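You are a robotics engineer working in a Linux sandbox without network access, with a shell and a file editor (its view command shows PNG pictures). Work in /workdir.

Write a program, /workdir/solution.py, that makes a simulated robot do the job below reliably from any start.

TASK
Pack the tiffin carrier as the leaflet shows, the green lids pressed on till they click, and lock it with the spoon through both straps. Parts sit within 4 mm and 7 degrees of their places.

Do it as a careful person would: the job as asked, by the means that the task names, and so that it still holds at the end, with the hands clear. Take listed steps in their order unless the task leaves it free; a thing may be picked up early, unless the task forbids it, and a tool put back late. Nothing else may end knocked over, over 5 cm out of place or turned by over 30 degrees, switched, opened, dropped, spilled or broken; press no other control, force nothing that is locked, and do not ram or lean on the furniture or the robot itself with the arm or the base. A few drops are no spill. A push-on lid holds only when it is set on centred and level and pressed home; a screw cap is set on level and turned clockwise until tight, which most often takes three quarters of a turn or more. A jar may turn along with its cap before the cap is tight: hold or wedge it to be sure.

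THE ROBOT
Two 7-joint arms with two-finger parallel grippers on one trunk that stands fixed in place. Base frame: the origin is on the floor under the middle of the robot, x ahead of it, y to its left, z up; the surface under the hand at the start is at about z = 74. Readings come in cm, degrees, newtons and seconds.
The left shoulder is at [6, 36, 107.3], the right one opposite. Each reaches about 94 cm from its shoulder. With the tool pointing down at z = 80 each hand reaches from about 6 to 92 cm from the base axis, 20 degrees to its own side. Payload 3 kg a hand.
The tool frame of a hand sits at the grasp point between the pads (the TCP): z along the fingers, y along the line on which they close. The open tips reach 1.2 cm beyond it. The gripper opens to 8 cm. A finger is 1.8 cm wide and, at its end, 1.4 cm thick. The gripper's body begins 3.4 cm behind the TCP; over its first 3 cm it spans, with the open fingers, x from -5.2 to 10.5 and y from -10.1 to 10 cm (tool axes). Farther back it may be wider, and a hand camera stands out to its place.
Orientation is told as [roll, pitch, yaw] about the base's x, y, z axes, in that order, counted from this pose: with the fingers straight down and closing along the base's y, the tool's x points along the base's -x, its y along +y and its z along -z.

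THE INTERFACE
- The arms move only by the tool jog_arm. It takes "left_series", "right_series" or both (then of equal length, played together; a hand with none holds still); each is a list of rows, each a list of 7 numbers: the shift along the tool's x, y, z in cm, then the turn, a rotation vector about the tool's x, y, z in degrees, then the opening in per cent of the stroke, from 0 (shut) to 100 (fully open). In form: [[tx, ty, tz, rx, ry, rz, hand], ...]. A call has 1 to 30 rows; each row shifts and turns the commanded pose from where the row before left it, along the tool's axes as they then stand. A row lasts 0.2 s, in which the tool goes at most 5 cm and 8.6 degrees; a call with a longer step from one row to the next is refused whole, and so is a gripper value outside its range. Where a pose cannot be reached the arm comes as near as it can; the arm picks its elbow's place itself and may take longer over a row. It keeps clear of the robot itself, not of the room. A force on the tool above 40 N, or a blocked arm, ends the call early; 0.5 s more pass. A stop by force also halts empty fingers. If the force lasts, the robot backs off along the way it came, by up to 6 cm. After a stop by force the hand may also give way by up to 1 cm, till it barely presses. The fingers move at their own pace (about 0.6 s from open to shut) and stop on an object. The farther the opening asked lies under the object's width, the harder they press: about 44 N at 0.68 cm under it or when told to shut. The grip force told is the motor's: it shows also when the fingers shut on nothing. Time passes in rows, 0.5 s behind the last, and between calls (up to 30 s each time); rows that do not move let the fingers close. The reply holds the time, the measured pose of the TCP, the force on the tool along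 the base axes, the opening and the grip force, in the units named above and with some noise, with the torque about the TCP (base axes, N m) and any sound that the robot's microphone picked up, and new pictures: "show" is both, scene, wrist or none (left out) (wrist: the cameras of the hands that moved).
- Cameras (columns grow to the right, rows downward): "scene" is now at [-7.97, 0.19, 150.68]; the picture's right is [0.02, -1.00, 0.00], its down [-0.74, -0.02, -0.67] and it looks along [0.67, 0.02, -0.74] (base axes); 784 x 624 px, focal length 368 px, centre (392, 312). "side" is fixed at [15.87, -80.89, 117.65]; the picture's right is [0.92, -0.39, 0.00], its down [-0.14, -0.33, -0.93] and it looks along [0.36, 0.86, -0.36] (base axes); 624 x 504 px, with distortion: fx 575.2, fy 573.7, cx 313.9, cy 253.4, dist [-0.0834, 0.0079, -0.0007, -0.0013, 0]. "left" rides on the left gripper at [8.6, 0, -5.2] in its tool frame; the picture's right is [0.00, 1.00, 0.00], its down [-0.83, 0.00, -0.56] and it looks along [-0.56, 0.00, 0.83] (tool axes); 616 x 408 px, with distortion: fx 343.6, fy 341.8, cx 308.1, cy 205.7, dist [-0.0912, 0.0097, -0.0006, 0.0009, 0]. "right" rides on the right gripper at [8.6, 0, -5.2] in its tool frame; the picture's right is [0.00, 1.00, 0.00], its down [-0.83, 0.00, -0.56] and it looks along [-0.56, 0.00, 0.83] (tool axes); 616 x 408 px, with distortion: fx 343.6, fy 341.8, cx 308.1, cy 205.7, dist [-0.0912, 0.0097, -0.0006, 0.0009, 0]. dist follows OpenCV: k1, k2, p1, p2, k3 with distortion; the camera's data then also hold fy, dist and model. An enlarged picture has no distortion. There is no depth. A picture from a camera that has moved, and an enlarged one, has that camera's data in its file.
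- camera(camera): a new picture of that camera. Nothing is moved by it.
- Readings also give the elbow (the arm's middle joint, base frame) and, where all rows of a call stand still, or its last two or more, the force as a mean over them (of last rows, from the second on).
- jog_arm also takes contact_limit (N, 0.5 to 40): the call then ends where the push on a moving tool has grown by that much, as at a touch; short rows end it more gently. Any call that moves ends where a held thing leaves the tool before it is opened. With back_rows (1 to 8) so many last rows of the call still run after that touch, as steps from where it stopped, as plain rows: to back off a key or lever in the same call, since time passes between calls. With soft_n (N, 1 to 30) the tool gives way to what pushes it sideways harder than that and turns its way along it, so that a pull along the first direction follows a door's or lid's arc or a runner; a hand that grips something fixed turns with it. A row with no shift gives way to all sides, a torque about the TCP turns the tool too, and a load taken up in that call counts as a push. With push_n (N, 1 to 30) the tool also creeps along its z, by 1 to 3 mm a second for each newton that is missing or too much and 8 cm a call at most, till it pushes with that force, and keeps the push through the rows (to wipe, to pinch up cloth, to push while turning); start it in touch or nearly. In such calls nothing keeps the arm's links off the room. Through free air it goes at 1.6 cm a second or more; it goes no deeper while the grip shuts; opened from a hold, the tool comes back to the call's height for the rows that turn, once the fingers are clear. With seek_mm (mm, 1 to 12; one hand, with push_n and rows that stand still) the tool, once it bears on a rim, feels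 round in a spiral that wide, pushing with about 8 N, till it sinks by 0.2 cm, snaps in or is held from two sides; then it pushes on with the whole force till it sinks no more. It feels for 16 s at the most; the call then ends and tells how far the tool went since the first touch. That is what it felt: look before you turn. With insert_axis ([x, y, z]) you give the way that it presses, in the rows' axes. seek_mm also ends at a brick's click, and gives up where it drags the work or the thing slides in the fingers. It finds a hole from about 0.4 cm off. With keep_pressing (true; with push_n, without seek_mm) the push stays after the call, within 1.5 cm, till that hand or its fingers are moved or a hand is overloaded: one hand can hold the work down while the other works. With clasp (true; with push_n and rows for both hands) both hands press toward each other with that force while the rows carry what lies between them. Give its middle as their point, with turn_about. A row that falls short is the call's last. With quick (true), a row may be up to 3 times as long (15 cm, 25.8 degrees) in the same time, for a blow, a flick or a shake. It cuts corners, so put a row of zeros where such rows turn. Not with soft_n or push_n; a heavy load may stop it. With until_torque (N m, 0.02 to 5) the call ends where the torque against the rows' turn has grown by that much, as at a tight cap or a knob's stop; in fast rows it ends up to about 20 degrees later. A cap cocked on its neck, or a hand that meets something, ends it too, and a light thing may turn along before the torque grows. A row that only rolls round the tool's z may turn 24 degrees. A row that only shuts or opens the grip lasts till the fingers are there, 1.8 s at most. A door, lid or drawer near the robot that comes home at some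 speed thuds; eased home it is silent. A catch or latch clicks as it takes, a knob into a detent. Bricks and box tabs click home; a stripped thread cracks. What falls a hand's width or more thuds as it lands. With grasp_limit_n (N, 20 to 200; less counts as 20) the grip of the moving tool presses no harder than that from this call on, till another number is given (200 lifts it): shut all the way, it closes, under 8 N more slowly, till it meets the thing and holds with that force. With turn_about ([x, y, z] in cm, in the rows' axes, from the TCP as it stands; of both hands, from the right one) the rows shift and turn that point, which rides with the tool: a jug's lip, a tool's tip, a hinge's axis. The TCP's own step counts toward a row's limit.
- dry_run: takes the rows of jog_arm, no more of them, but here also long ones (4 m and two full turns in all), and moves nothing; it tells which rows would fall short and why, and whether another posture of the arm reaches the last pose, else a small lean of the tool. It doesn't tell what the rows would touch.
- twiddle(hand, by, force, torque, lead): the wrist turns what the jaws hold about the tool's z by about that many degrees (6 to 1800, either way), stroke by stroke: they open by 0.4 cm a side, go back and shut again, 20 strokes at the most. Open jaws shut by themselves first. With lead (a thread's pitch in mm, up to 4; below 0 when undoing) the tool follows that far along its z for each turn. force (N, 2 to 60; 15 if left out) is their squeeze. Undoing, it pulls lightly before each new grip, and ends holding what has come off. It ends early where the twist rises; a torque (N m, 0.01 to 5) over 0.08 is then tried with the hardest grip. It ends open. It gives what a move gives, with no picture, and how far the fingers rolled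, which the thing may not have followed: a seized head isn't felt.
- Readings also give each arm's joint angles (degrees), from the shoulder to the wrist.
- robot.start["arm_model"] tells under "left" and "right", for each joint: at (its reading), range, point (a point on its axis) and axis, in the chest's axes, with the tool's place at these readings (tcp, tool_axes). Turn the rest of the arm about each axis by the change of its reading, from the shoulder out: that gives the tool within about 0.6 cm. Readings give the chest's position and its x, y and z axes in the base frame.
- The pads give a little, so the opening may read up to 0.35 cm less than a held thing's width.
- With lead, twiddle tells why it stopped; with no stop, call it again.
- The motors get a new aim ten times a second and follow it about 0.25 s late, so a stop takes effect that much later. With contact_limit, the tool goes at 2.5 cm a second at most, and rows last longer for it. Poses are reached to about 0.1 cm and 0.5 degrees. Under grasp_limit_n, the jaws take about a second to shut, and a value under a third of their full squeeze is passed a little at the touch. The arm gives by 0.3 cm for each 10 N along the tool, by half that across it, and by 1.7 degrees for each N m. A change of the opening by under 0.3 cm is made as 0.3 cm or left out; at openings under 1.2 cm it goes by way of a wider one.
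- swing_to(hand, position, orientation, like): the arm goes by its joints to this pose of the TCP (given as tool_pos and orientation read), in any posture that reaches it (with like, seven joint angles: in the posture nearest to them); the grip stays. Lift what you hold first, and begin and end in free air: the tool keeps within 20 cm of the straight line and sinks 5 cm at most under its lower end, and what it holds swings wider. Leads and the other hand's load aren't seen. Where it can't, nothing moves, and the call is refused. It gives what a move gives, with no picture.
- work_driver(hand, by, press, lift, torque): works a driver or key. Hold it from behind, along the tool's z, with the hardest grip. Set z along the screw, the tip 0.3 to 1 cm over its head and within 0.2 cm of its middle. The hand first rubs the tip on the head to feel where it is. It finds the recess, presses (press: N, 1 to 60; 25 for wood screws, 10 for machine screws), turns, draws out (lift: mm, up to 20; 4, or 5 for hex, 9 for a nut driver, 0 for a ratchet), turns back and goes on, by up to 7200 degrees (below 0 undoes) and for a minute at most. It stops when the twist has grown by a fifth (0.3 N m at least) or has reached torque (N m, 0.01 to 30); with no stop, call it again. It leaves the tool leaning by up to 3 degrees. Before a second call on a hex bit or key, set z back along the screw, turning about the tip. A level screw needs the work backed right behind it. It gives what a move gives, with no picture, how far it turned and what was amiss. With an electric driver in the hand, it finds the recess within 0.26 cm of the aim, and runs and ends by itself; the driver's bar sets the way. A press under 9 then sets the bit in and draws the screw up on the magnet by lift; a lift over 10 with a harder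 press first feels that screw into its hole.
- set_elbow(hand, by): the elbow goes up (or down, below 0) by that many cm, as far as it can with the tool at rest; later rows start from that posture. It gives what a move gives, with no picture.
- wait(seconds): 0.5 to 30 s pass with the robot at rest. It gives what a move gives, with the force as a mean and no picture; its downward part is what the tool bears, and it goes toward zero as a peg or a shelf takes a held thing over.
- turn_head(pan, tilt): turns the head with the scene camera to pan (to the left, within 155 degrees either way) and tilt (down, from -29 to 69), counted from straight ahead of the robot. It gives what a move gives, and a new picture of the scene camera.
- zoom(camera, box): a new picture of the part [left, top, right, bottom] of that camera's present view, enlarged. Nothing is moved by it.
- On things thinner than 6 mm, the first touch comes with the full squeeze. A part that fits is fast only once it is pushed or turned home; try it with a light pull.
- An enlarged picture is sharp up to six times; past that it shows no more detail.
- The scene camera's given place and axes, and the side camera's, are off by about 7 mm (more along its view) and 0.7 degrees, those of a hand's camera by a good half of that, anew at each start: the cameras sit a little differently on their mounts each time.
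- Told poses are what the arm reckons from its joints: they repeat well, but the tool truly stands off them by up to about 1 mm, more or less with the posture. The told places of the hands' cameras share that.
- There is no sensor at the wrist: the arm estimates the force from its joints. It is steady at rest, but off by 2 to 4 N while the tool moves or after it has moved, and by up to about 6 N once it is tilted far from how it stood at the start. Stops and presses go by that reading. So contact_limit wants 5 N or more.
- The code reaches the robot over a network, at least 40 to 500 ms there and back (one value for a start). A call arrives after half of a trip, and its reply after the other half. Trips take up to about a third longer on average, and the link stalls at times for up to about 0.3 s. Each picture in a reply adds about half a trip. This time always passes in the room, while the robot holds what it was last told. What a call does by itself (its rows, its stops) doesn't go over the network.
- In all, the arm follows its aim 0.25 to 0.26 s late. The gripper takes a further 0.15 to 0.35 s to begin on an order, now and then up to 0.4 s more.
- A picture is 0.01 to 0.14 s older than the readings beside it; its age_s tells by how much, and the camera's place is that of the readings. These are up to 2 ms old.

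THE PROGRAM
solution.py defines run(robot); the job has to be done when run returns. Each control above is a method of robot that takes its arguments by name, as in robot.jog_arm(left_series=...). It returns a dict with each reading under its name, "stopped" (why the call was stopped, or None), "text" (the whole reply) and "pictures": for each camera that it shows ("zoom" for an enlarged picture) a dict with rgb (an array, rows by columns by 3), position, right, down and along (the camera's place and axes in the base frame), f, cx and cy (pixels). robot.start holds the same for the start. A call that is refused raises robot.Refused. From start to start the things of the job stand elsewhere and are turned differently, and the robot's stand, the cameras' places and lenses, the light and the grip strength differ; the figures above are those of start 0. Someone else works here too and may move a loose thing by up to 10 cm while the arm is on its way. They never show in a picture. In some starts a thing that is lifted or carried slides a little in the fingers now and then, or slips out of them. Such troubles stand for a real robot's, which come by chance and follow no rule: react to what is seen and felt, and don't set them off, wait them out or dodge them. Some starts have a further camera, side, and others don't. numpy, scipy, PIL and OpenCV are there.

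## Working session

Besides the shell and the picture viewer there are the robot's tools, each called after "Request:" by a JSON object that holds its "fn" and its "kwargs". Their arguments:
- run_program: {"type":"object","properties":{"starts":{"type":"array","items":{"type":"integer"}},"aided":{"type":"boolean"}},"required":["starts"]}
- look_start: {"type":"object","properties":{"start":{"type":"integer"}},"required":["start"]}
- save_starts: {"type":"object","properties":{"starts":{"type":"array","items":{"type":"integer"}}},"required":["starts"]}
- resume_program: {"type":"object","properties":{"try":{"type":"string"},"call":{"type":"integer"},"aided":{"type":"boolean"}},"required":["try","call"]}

Start 0 reads:
time: 0.0
left_tool_pos: [63.79, 25.04, 106.35]
left_orientation: [0.0, 0.0, 0.0]
left_wrist_force: [0.0, 0.0, 0.0]
left_ft_torque: [0.0, 0.0, 0.0]
left_width: 7.99
left_gripper_force: 0.0
left_joint angles: [6.4, 7.3, 4.6, 110.4, -0.6, 62.4, 11.2]
left_elbow: [18.01, 34.01, 137.6]
right_tool_pos: [54.34, -27.27, 101.75]
right_orientation: [0.0, -0.1, 0.0]
right_wrist_force: [0.0, 0.0, 0.0]
right_ft_torque: [0.0, 0.0, 0.0]
right_width: 7.99
right_gripper_force: 0.0
right_joint angles: [5.9, -5.9, 4.2, 133.9, 0.5, 51.9, 9.8]
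right_elbow: [10.8, -34.89, 139.59]
chest position: [0.01, -0.01, 107.3]
chest axes: [[1.0, 0.0, 0.0], [0.0, 1.0, 0.0], [0.0, 0.0, 1.0]]
head pan, tilt: [1.3, 48.0]
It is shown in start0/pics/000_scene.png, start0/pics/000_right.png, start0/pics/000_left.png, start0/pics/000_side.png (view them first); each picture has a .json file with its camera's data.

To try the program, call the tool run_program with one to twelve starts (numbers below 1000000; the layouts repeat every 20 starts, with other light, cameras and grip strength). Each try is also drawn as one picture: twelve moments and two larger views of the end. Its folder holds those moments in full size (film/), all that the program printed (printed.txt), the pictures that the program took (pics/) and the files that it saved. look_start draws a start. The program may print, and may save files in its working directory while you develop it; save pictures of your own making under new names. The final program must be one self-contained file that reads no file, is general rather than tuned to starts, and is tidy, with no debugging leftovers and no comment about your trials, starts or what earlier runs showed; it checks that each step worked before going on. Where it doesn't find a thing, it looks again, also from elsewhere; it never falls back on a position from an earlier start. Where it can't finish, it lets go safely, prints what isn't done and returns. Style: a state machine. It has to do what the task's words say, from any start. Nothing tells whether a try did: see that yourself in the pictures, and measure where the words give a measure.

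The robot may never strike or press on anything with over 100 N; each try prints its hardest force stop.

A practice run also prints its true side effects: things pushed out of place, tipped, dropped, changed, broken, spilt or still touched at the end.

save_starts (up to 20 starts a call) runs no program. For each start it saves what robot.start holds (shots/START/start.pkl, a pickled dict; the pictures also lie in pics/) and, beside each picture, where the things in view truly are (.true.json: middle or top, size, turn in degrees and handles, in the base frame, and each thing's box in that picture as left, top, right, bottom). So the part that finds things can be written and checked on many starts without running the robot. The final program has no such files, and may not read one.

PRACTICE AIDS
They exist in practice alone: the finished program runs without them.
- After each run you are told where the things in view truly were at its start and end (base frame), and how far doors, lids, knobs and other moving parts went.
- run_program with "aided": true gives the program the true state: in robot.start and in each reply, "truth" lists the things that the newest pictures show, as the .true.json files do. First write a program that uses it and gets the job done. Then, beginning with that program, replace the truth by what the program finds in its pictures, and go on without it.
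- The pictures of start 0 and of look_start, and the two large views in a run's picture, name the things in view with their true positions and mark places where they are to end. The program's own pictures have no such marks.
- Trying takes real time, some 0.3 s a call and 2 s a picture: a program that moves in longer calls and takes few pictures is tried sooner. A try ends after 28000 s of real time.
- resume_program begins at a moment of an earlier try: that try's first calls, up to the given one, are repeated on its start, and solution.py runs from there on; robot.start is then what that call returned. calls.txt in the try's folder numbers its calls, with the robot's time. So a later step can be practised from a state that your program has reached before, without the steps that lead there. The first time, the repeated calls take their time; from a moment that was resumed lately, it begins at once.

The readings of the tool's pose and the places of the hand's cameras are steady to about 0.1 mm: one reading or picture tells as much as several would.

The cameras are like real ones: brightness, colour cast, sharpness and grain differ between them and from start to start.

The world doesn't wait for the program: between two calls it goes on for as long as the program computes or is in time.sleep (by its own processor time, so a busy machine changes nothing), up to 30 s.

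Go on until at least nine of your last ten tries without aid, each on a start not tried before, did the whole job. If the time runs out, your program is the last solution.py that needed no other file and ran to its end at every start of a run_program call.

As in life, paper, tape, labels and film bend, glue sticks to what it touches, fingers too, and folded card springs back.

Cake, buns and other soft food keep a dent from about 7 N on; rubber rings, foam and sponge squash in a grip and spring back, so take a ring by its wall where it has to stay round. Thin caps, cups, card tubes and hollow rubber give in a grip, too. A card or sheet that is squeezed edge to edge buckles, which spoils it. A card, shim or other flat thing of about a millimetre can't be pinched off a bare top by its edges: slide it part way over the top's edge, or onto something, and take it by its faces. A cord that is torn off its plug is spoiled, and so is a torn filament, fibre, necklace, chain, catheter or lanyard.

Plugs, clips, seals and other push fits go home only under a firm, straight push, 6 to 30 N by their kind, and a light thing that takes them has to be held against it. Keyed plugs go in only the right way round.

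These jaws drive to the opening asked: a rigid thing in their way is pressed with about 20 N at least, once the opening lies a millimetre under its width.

```bash
cd /workdir; ls -laR . | head -50; for f in start0/pics/*.json; do echo $f; cat $f; echo; done; nproc; free -g; python3 -c "import cv2, scipy, numpy; print(cv2.__version__, scipy.__version__, numpy.__version__)"; pip list 2>/dev/null
```

```text
.:
total 16
drwxr-xr-x  4 agent agent 4096 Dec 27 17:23 .
drwxr-xr-x 22 root  root  4096 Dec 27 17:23 ..
drwxr-xr-x  2 agent agent 4096 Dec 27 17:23 pics
drwxr-xr-x  3 agent agent 4096 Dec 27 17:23 start0

./pics:
total 8
drwxr-xr-x 2 agent agent 4096 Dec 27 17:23 .
drwxr-xr-x 4 agent agent 4096 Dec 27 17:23 ..

./start0:
total 12
drwxr-xr-x 3 agent agent 4096 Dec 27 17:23 .
drwxr-xr-x 4 agent agent 4096 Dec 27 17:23 ..
drwxr-xr-x 2 agent agent 4096 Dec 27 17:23 pics

./start0/pics:
total 1672
drwxr-xr-x 2 agent agent   4096 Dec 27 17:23 .
drwxr-xr-x 3 agent agent   4096 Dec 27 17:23 ..
-rw-r--r-- 1 agent agent    273 Jan  1  1970 000_left.json
-rw-r--r-- 1 agent agent 316713 Jan  1  1970 000_left.png
-rw-r--r-- 1 agent agent    271 Jan  1  1970 000_right.json
-rw-r--r-- 1 agent agent 307692 Jan  1  1970 000_right.png
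-rw-r--r-- 1 agent agent    195 Jan  1  1970 000_scene.json
-rw-r--r-- 1 agent agent 604919 Jan  1  1970 000_scene.png
-rw-r--r-- 1 agent agent    277 Jan  1  1970 000_side.json
-rw-r--r-- 1 agent agent 448620 Jan  1  1970 000_side.png
start0/pics/000_left.json
{"position": [55.11, 25.03, 111.67], "right": [0.0007, 1.0, 0.0002], "down": [0.8276, -0.0006, 0.5614], "along": [0.5614, -0.0002, -0.8276], "f": 343.6, "cx": 308.1, "cy": 205.7, "fy": 341.8, "dist": [-0.0912, 0.0097, -0.0006, 0.0009, 0], "model": "radial", "age_s": 0.035}
start0/pics/000_right.json
{"position": [45.71, -27.35, 106.89], "right": [0.0009, 1.0, 0.0], "down": [0.8263, -0.0007, 0.5632], "along": [0.5632, -0.0005, -0.8263], "f": 343.6, "cx": 308.1, "cy": 205.7, "fy": 341.8, "dist": [-0.0912, 0.0097, -0.0006, 0.0009, 0], "model": "radial", "age_s": 0.049}
start0/pics/000_scene.json
{"position": [-7.97, 0.19, 150.68], "right": [0.0231, -0.9997, 0.0], "down": [-0.7424, -0.0171, -0.6697], "along": [0.6695, 0.0154, -0.7426], "f": 368.0, "cx": 392.0, "cy": 312.0, "age_s": 0.041}
start0/pics/000_side.json
{"position": [15.87, -80.89, 117.65], "right": [0.9208, -0.3899, 0.0], "down": [-0.1391, -0.3285, -0.9342], "along": [0.3643, 0.8603, -0.3567], "f": 575.2, "cx": 313.9, "cy": 253.4, "fy": 573.7, "dist": [-0.0834, 0.0079, -0.0007, -0.0013, 0], "model": "radial", "age_s": 0.071}
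2
               total        used        free      shared  buff/cache   available
Mem:               3           0           3           0           0           3
Swap:              0           0           0
4.12.0 1.16.1 2.3.5
```

View /workdir/start0/pics/000_scene.png

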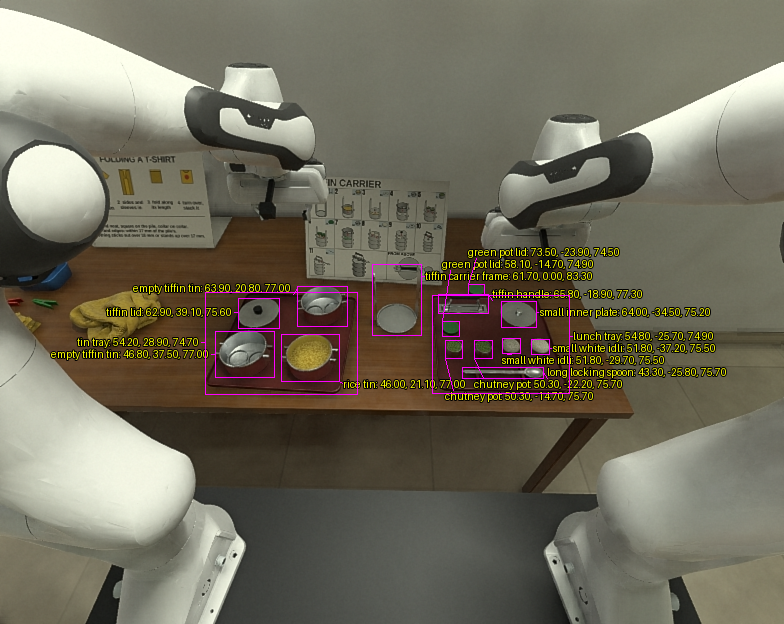

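View /workdir/start0/pics/000_right.png

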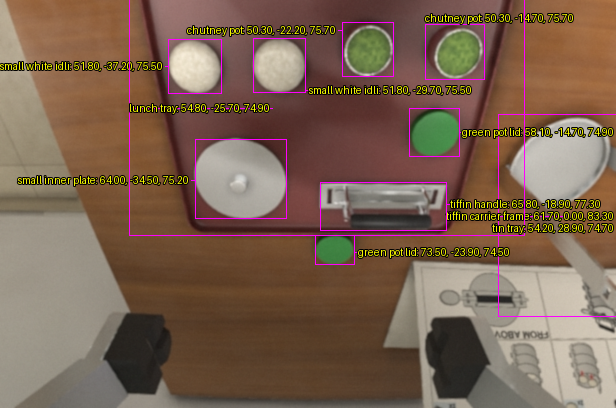

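View /workdir/start0/pics/000_left.png

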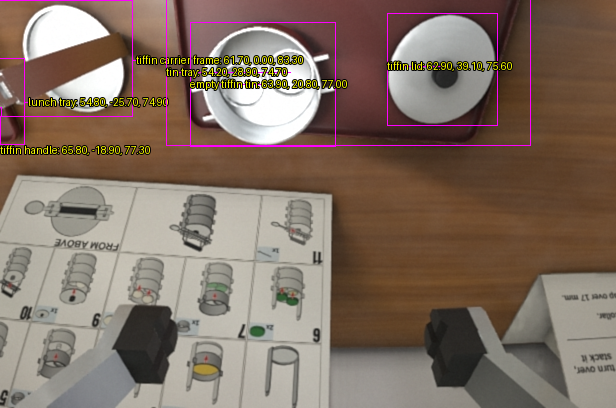

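View /workdir/start0/pics/000_side.png

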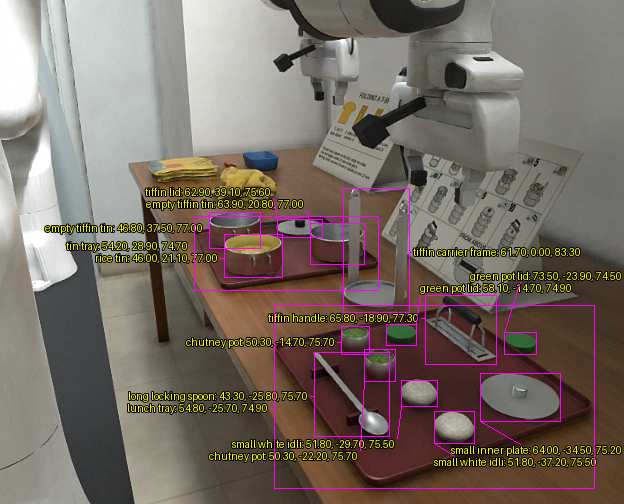

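Request:
{"fn": "save_starts", "kwargs": {"starts": [0,1,2,3,4,5,6,7,8,9,10,11,12,13,14,15,16,17,18,19]}}

```text
shots/0: start.pkl, pics/000_scene.true.json, pics/000_right.true.json, pics/000_left.true.json, pics/000_side.true.json
shots/1: start.pkl, pics/000_scene.true.json, pics/000_right.true.json, pics/000_left.true.json, pics/000_side.true.json
shots/2: start.pkl, pics/000_scene.true.json, pics/000_right.true.json, pics/000_left.true.json, pics/000_side.true.json
shots/3: start.pkl, pics/000_scene.true.json, pics/000_right.true.json, pics/000_left.true.json, pics/000_side.true.json
shots/4: start.pkl, pics/000_scene.true.json, pics/000_right.true.json, pics/000_left.true.json, pics/000_side.true.json
shots/5: start.pkl, pics/000_scene.true.json, pics/000_right.true.json, pics/000_left.true.json, pics/000_side.true.json
shots/6: start.pkl, pics/000_scene.true.json, pics/000_right.true.json, pics/000_left.true.json, pics/000_side.true.json
shots/7: start.pkl, pics/000_scene.true.json, pics/000_right.true.json, pics/000_left.true.json, pics/000_side.true.json
shots/8: start.pkl, pics/000_scene.true.json, pics/000_right.true.json, pics/000_left.true.json, pics/000_side.true.json
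shots/9: start.pkl, pics/000_scene.true.json, pics/000_right.true.json, pics/000_left.true.json, pics/000_side.true.json
shots/10: start.pkl, pics/000_scene.true.json, pics/000_right.true.json, pics/000_left.true.json, pics/000_side.true.json
shots/11: start.pkl, pics/000_scene.true.json, pics/000_right.true.json, pics/000_left.true.json, pics/000_side.true.json
shots/12: start.pkl, pics/000_scene.true.json, pics/000_right.true.json, pics/000_left.true.json, pics/000_side.true.json
shots/13: start.pkl, pics/000_scene.true.json, pics/000_right.true.json, pics/000_left.true.json, pics/000_side.true.json
shots/14: start.pkl, pics/000_scene.true.json, pics/000_right.true.json, pics/000_left.true.json, pics/000_side.true.json
shots/15: start.pkl, pics/000_scene.true.json, pics/000_right.true.json, pics/000_left.true.json, pics/000_side.true.json
shots/16: start.pkl, pics/000_scene.true.json, pics/000_right.true.json, pics/000_left.true.json, pics/000_side.true.json
shots/17: start.pkl, pics/000_scene.true.json, pics/000_right.true.json, pics/000_left.true.json, pics/000_side.true.json
shots/18: start.pkl, pics/000_scene.true.json, pics/000_right.true.json, pics/000_left.true.json, pics/000_side.true.json
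shots/19: start.pkl, pics/000_scene.true.json, pics/000_right.true.json, pics/000_left.true.json, pics/000_side.true.json
```

```bash
cd /workdir; cat > solution.py <<'E'
import numpy as np, pickle
def run(robot):
    s=robot.start
    print({k:v for k,v in s.items() if k not in ('pictures',)})
    print([m for m in dir(robot) if not m.startswith('_')])
    r=robot.jog_arm(left_series=[[0,4,0,0,0,0,100]]*4)
    print(r['text']); print(r.keys())
    r=robot.zoom(camera='scene',box=[295,170,455,290])
    print(r['text'])
    print({k:(v if k!='rgb' else v.shape) for k,v in r['pictures']['zoom'].items()})
    r=robot.zoom(camera='scene',box=[300,175,380,235])
    r=robot.zoom(camera='scene',box=[370,175,450,235])
    r=robot.zoom(camera='scene',box=[300,222,380,282])
    r=robot.zoom(camera='scene',box=[370,222,450,282])
    r=robot.zoom(camera='scene',box=[340,255,460,345])
    r=robot.zoom(camera='scene',box=[420,275,580,395])
    r=robot.zoom(camera='scene',box=[200,275,360,395])
    r=robot.zoom(camera='side',box=[320,180,520,380])
E
```

```text
(no output)
```

Request:
{"fn": "run_program", "kwargs": {"starts": [0], "aided": true}}

```text
start 0: the program ran to its end; ended at 8 s after 10 calls; force stops 0; side effects: none; picture: runs/002_start0/film.png
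truly, at the start (base frame, cm): tiffin carrier frame middle [61.7, 0.0, 83.3], turned 105.0 degrees; rice tin middle [46.0, 21.1, 77.0], turned -93.0 degrees; small inner plate middle [64.0, -34.5, 75.2], turned -90.0 degrees; empty tiffin tin middle [46.8, 37.5, 77.0], turned -93.0 degrees; empty tiffin tin middle [63.9, 20.8, 77.0], turned -77.0 degrees; tiffin lid middle [62.9, 39.1, 75.6], turned -175.0 degrees; tiffin handle middle [65.8, -18.9, 77.3], turned -90.0 degrees; long locking spoon middle [43.3, -25.8, 75.7], turned -90.0 degrees; chutney pot middle [50.3, -14.7, 75.7], turned -90.0 degrees; small white idli middle [51.8, -29.7, 75.5], turned -90.0 degrees; chutney pot middle [50.3, -22.2, 75.7], turned -90.0 degrees; small white idli middle [51.8, -37.2, 75.5], turned -90.0 degrees; green pot lid middle [58.1, -14.7, 74.9], turned -90.0 degrees; green pot lid middle [73.5, -23.9, 74.5], turned -95.0 degrees; lunch tray middle [54.8, -25.7, 74.9], turned -90.0 degrees; tin tray middle [54.2, 28.9, 74.7], turned -93.0 degrees
truly, at the end (base frame, cm): tiffin carrier frame middle [61.7, 0.0, 83.3], turned 105.0 degrees; rice tin middle [46.0, 21.1, 77.0], turned -93.0 degrees; small inner plate middle [64.0, -34.5, 75.2], turned -90.0 degrees; empty tiffin tin middle [46.8, 37.5, 77.0], turned -93.0 degrees; empty tiffin tin middle [63.9, 20.8, 77.0], turned -77.0 degrees; tiffin lid middle [62.9, 39.1, 75.6], turned -175.0 degrees; tiffin handle middle [65.8, -18.9, 77.3], turned -90.0 degrees; long locking spoon middle [43.3, -25.8, 75.7], turned -90.0 degrees; chutney pot middle [50.3, -14.7, 75.7], turned -90.0 degrees; small white idli middle [51.8, -29.7, 75.5], turned -90.0 degrees; chutney pot middle [50.3, -22.2, 75.7], turned -90.0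 degrees; small white idli middle [51.8, -37.2, 75.5], turned -90.0 degrees; green pot lid middle [58.1, -14.7, 74.9], turned -90.0 degrees; green pot lid middle [73.5, -23.9, 74.5], turned -95.0 degrees; lunch tray middle [54.8, -25.7, 74.9], turned -90.0 degrees; tin tray middle [54.2, 28.9, 74.7], turned -93.0 degrees
.0008, 0.0002, 1.0]], 'slides': [False, False, False, False, False, False, False], 'tcp': [63.78, 25.04, -0.94], 'tool_axes': [[-1.0, -0.0006, 0.0008], [-0.0006, 1.0, -0.0002], [-0.0008, -0.0002, -1.0]]}, 'right': {'at': [5.94, -5.92, 4.25, 133.91, 0.52, 51.93, 9.83], 'range': [[-164.0, 164.0], [-99.0, 99.0], [-164.0, 164.0], [6.0, 174.0], [-164.0, 164.0], [-33.0, 179.0], [-209.0, 119.0]], 'point': [[6.0, -36.0, 0.0], [6.0, -36.0, 0.0], [2.76, -36.34, 31.43], [10.83, -34.88, 32.28], [45.64, -28.78, 15.14], [45.64, -28.78, 15.14], [54.32, -27.27, 4.45]], 'axis': [[0.0, 0.0, 1.0], [-0.1035, 0.9946, 0.0], [-0.1027, -0.0107, 0.9947], [-0.1765, 0.9843, -0.0076], [0.7765, 0.1344, -0.6157], [-0.171, 0.9853, -0.0005], [0.0014, -0.0003, -1.0]], 'slides': [False, False, False, False, False, False, False], 'tcp': [54.34, -27.28, -5.55], 'tool_axes': [[-1.0, -0.0002, -0.0014], [-0.0002, 1.0, -0.0003], [0.0014, -0.0003, -1.0]]}}}
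['Refused', 'start']
time: 1.7
left_tool_pos: [63.72, 41.0, 106.38]
left_orientation: [-0.2, 0.0, 0.0]
left_wrist_force: [1.0, -1.0, -0.6]
left_ft_torque: [0.16, 0.07, -0.23]
left_width: 7.99
left_gripper_force: 0.0
left_joint angles: [-2.6, 5.8, -2.5, 112.3, 0.5, 61.9, -5.4]
left_elbow: [17.39, 36.91, 137.9]
right_tool_pos: [54.32, -27.27, 101.76]
right_orientation: [0.0, -0.1, 0.0]
right_wrist_force: [0.2, -0.5, 0.8]
right_ft_torque: [0.3, -0.06, -0.08]
right_width: 7.99
right_gripper_force: 0.1
right_joint angles: [6.0, -5.9, 4.3, 133.9, 0.5, 51.9, 9.8]
right_elbow: [10.8, -34.89, 139.59]
left joints allow a turn about the tool's z of: [200.0, -120.0]
chest position: [-0.0, -0.03, 107.3]
chest axes: [[1.0, 0.0, 0.0001], [0.0, 1.0, 0.0002], [-0.0001, -0.0002, 1.0]]
head pan, tilt: [1.3, 48.0]
dict_keys(['stopped', 'text', 'time', 'left_tool_pos', 'left_orientation', 'left_wrist_force', 'left_ft_torque', 'left_width', 'left_gripper_force', 'left_joint angles', 'left_elbow', 'right_tool_pos', 'right_orientation', 'right_wrist_force', 'right_ft_torque', 'right_width', 'right_gripper_force', 'right_joint angles', 'right_elbow', "left joints allow a turn about the tool's z of", 'chest position', 'chest axes', 'head pan, tilt', 'truth', 'pictures'])
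4.90 times; it has an f, cx and cy of its own
{'position': array([ -7.96,   0.2 , 150.68]), 'right': array([ 0.0231, -0.9997,  0.    ]), 'down': array([-0.7425, -0.0172, -0.6697]), 'along': array([ 0.6695,  0.0154, -0.7427]), 'f': 1803.3, 'cx': 475.3, 'cy': 713.8, 'age_s': 0.041, 'rgb': (624, 784, 3)}
```

```bash
cd /workdir; ls -R runs/002_start0; cat runs/002_start0/calls.txt; head -c 5000 runs/002_start0/printed.txt; ls -R shots/0; cat shots/0/pics/000_scene.true.json
```

```text
runs/002_start0:
calls.txt
film
film.png
pics
printed.txt
solution.py

runs/002_start0/film:
00_0s.png
01_0s.png
02_0s.png
03_5s.png
04_5s.png
05_5s.png
06_5s.png
07_5s.png
08_5s.png
09_8s.png
10_8s.png
11_8s.png

runs/002_start0/pics:
000_left.json
000_left.png
000_right.json
000_right.png
000_scene.json
000_scene.png
000_side.json
000_side.png
002_zoom.json
002_zoom.png
003_zoom.json
003_zoom.png
004_zoom.json
004_zoom.png
005_zoom.json
005_zoom.png
006_zoom.json
006_zoom.png
007_zoom.json
007_zoom.png
009_zoom.json
009_zoom.png
010_zoom.json
010_zoom.png
011_zoom.json
011_zoom.png
1 1.7 s jog_arm
2 2.1 s zoom
3 2.8 s zoom
4 3.4 s zoom
5 4.1 s zoom
6 4.7 s zoom
7 5.3 s zoom
8 6.0 s zoom
9 6.6 s zoom
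10 7.2 s zoom
{'stopped': None, 'text': 'time: 0.0\nleft_tool_pos: [63.79, 25.04, 106.35]\nleft_orientation: [0.0, 0.0, 0.0]\nleft_wrist_force: [0.0, 0.0, 0.0]\nleft_ft_torque: [0.0, 0.0, 0.0]\nleft_width: 7.99\nleft_gripper_force: 0.0\nleft_joint angles: [6.4, 7.3, 4.6, 110.4, -0.6, 62.4, 11.2]\nleft_elbow: [18.01, 34.01, 137.6]\nright_tool_pos: [54.34, -27.27, 101.75]\nright_orientation: [0.0, -0.1, 0.0]\nright_wrist_force: [0.0, 0.0, 0.0]\nright_ft_torque: [0.0, 0.0, 0.0]\nright_width: 7.99\nright_gripper_force: 0.0\nright_joint angles: [5.9, -5.9, 4.2, 133.9, 0.5, 51.9, 9.8]\nright_elbow: [10.8, -34.89, 139.59]\nchest position: [0.01, -0.01, 107.3]\nchest axes: [[1.0, 0.0, 0.0], [0.0, 1.0, 0.0], [0.0, 0.0, 1.0]]\nhead pan, tilt: [1.3, 48.0]', 'time': 0.0, 'left_tool_pos': [63.79, 25.04, 106.35], 'left_orientation': [0.0, 0.0, 0.0], 'left_wrist_force': [0.0, 0.0, 0.0], 'left_ft_torque': [0.0, 0.0, 0.0], 'left_width': 7.99, 'left_gripper_force': 0.0, 'left_joint angles': [6.4, 7.3, 4.6, 110.4, -0.6, 62.4, 11.2], 'left_elbow': [18.01, 34.01, 137.6], 'right_tool_pos': [54.34, -27.27, 101.75], 'right_orientation': [0.0, -0.1, 0.0], 'right_wrist_force': [0.0, 0.0, 0.0], 'right_ft_torque': [0.0, 0.0, 0.0], 'right_width': 7.99, 'right_gripper_force': 0.0, 'right_joint angles': [5.9, -5.9, 4.2, 133.9, 0.5, 51.9, 9.8], 'right_elbow': [10.8, -34.89, 139.59], 'chest position': [0.01, -0.01, 107.3], 'chest axes': [[1.0, 0.0, 0.0], [0.0, 1.0, 0.0], [0.0, 0.0, 1.0]], 'head pan, tilt': [1.3, 48.0], 'truth': [{'name': 'tiffin carrier frame', 'centre': [61.7, 0.0, 83.3], 'size': [12.0, 11.1, 18.7], 'yaw': 105.0, 'tilt': 0, 'foot_top_z': [74.0, 92.7]}, {'name': 'rice tin', 'centre': [46.0, 21.1, 77.0], 'size': [13.4, 11.0, 5.2], 'yaw': -93.0, 'tilt': 0, 'foot_top_z': [74.4, 79.6]}, {'name':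 'small inner plate', 'centre': [64.0, -34.5, 75.2], 'size': [9.9, 9.9, 1.6], 'yaw': -90.0, 'tilt': 0, 'foot_top_z': [74.4, 76.0]}, {'name': 'empty tiffin tin', 'centre': [46.8, 37.5, 77.0], 'size': [13.4, 11.0, 5.2], 'yaw': -93.0, 'tilt': 0, 'foot_top_z': [74.4, 79.6]}, {'name': 'empty tiffin tin', 'centre': [63.9, 20.8, 77.0], 'size': [13.4, 11.0, 5.2], 'yaw': -77.0, 'tilt': 0, 'foot_top_z': [74.4, 79.6]}, {'name': 'tiffin lid', 'centre': [62.9, 39.1, 75.6], 'size': [11.1, 11.1, 2.5], 'yaw': -175.0, 'tilt': 0, 'foot_top_z': [74.4, 76.9]}, {'name': 'tiffin handle', 'centre': [65.8, -18.9, 77.3], 'size': [13.8, 3.2, 5.8], 'yaw': -90.0, 'tilt': 0, 'foot_top_z': [74.4, 80.2]}, {'name': 'long locking spoon', 'centre': [43.3, -25.8, 75.7], 'size': [19.5, 3.1, 0.8], 'yaw': -90.0, 'tilt': 0, 'foot_top_z': [75.3, 76.1]}, {'name': 'chutney pot', 'centre': [50.3, -14.7, 75.7], 'size': [4.0, 4.0, 2.6], 'yaw': -90.0, 'tilt': 0, 'foot_top_z': [74.4, 77.0]}, {'name': 'small white idli', 'centre': [51.8, -29.7, 75.5], 'size': [4.5, 4.4, 2.2], 'yaw': -90.0, 'tilt': 0, 'foot_top_z': [74.4, 76.6]}, {'name': 'chutney pot', 'centre': [50.3, -22.2, 75.7], 'size': [4.0, 4.0, 2.6], 'yaw': -90.0, 'tilt': 0, 'foot_top_z': [74.4, 77.0]}, {'name': 'small white idli', 'centre': [51.8, -37.2, 75.5], 'size': [4.5, 4.4, 2.2], 'yaw': -90.0, 'tilt': 0, 'foot_top_z': [74.4, 76.6]}, {'name': 'green pot lid', 'centre': [58.1, -14.7, 74.9], 'size': [4.6, 4.6, 1.1], 'yaw': -90.0, 'tilt': 0, 'foot_top_z': [74.4, 75.5]}, {'name': 'green pot lid', 'centre': [73.5, -23.9, 74.5], 'size': [4.6, 4.6, 1.1], 'yaw': -95.0, 'tilt': 0, 'foot_top_z': [74.0, 75.1]}, {'name': 'lunch tray', 'centre': [54.8, -25.7, 74.9], 'size': [31.0, 32.0, 1.8], 'yaw': -90.0, 'tilt': 0, 'foot_top_z': [74.0, 75.8]}, {'name': 'tin tray', 'centre':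 [54.2, 28.9, 74.7], 'size': [33.0, 32.0, 1.4], 'yaw': -93.0, 'tilt': 0, 'foot_top_z': [74.0, 75.4]}], 'arm_model': {'left': {'at': [6.35, 7.31, 4.57, 110.39, -0.63, 62.37, 11.21], 'range': [[-164.0, 164.0], [-99.0, 99.0], [-164.0, 164.0], [6.0, 174.0], [-164.0, 164.0], [-33.0, 179.0], [-209.0, 119.0]], 'point': [[6.0, 36.0, 0.0], [6.0, 36.0, 0.0], [9.99, 35.56, 31.34], [18.03, 34.0, 30.3], [55.17, 26.75, 19.77], [55.17, 26.75, 19.77], [63.79, 25.04, 9.06]], 'axis': [[0.0, 0.0, -1.0], [0.1106, 0.9939, 0.0], [-0.1264, 0.0141, -0.9919], [0.1888, 0.982, -0.0101], [-0.8687, 0.1719, 0.4645], [0.1939, 0.981, -0.0004], [0.0008, 0.0002, 1.0]], 'slides': [False, False, False, False, False, False, False], 'tcp': [63.78, 25.04, -0.94], 'tool_axes': [[-1.0, -0.0006, 0.0008], [-0.0006, 1.0, -0.0002], [-0.0008, -0.0002, -1.0]]}, 'right': {'at': [5.94, -5.92, 4.25, 133.91, 0.52, 51.93, 9.83], 'range': [[-164.0, 164.0], [-99.0, 99.0], [-164.0, 164.0], [6.0, 174.0], [-164.0, 164.0], [-33.0, 179.0], [-209.0, 119.0]], 'point': [[6.0, -36.0, 0.0], [6.0, -36.0, 0.0], [2.76, -36.34, 31.43], [10.83, -34.88, 32.28], [45.64, -28.78, 15.14], [45.64, -28.78, 15.14], [54.32, -27.27, 4.45]], 'axis': [[0.0, 0.0, 1.0], [-0.1035, 0.9946, 0.0], [-0.1027, -0.0107, 0.9947], [-0.1765, 0.9843, -0.0076], [0.7765, 0.1344, -0.6157], [-0.171, 0.9853, -0.0005], [0.0014, -0.0003, -1.0]], 'slides': [False, False, False,shots/0:
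pics
start.pkl

shots/0/pics:
000_left.json
000_left.png
000_left.true.json
000_right.json
000_right.png
000_right.true.json
000_scene.json
000_scene.png
000_scene.true.json
000_side.json
000_side.png
000_side.true.json
{"time_s": 0.0, "things": [{"name": "tiffin carrier frame", "centre": [61.7, 0.0, 83.3], "size": [12.0, 11.1, 18.7], "yaw": 105.0, "tilt": 0, "foot_top_z": [74.0, 92.7], "box": [372, 264, 421, 335]}, {"name": "rice tin", "centre": [46.0, 21.1, 77.0], "size": [13.4, 11.0, 5.2], "yaw": -93.0, "tilt": 0, "foot_top_z": [74.4, 79.6], "box": [281, 334, 339, 381]}, {"name": "small inner plate", "centre": [64.0, -34.5, 75.2], "size": [9.9, 9.9, 1.6], "yaw": -90.0, "tilt": 0, "foot_top_z": [74.4, 76.0], "box": [501, 301, 536, 327]}, {"name": "empty tiffin tin", "centre": [46.8, 37.5, 77.0], "size": [13.4, 11.0, 5.2], "yaw": -93.0, "tilt": 0, "foot_top_z": [74.4, 79.6], "box": [215, 331, 274, 377]}, {"name": "empty tiffin tin", "centre": [63.9, 20.8, 77.0], "size": [13.4, 11.0, 5.2], "yaw": -77.0, "tilt": 0, "foot_top_z": [74.4, 79.6], "box": [297, 286, 347, 326]}, {"name": "tiffin lid", "centre": [62.9, 39.1, 75.6], "size": [11.1, 11.1, 2.5], "yaw": -175.0, "tilt": 0, "foot_top_z": [74.4, 76.9], "box": [238, 298, 279, 328]}, {"name": "tiffin handle", "centre": [65.8, -18.9, 77.3], "size": [13.8, 3.2, 5.8], "yaw": -90.0, "tilt": 0, "foot_top_z": [74.4, 80.2], "box": [438, 294, 488, 313]}, {"name": "long locking spoon", "centre": [43.3, -25.8, 75.7], "size": [19.5, 3.1, 0.8], "yaw": -90.0, "tilt": 0, "foot_top_z": [75.3, 76.1], "box": [462, 367, 543, 378]}, {"name": "chutney pot", "centre": [50.3, -14.7, 75.7], "size": [4.0, 4.0, 2.6], "yaw": -90.0, "tilt": 0, "foot_top_z": [74.4, 77.0], "box": [445, 340, 462, 358]}, {"name": "small white idli", "centre": [51.8, -29.7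, 75.5], "size": [4.5, 4.4, 2.2], "yaw": -90.0, "tilt": 0, "foot_top_z": [74.4, 76.6], "box": [502, 338, 520, 353]}, {"name": "chutney pot", "centre": [50.3, -22.2, 75.7], "size": [4.0, 4.0, 2.6], "yaw": -90.0, "tilt": 0, "foot_top_z": [74.4, 77.0], "box": [474, 340, 492, 358]}, {"name": "small white idli", "centre": [51.8, -37.2, 75.5], "size": [4.5, 4.4, 2.2], "yaw": -90.0, "tilt": 0, "foot_top_z": [74.4, 76.6], "box": [531, 339, 549, 354]}, {"name": "green pot lid", "centre": [58.1, -14.7, 74.9], "size": [4.6, 4.6, 1.1], "yaw": -90.0, "tilt": 0, "foot_top_z": [74.4, 75.5], "box": [442, 321, 459, 336]}, {"name": "green pot lid", "centre": [73.5, -23.9, 74.5], "size": [4.6, 4.6, 1.1], "yaw": -95.0, "tilt": 0, "foot_top_z": [74.0, 75.1], "box": [468, 284, 484, 295]}, {"name": "lunch tray", "centre": [54.8, -25.7, 74.9], "size": [31.0, 32.0, 1.8], "yaw": -90.0, "tilt": 0, "foot_top_z": [74.0, 75.8], "box": [432, 295, 569, 393]}, {"name": "tin tray", "centre": [54.2, 28.9, 74.7], "size": [33.0, 32.0, 1.4], "yaw": -93.0, "tilt": 0, "foot_top_z": [74.0, 75.4], "box": [205, 292, 357, 394]}]}
```

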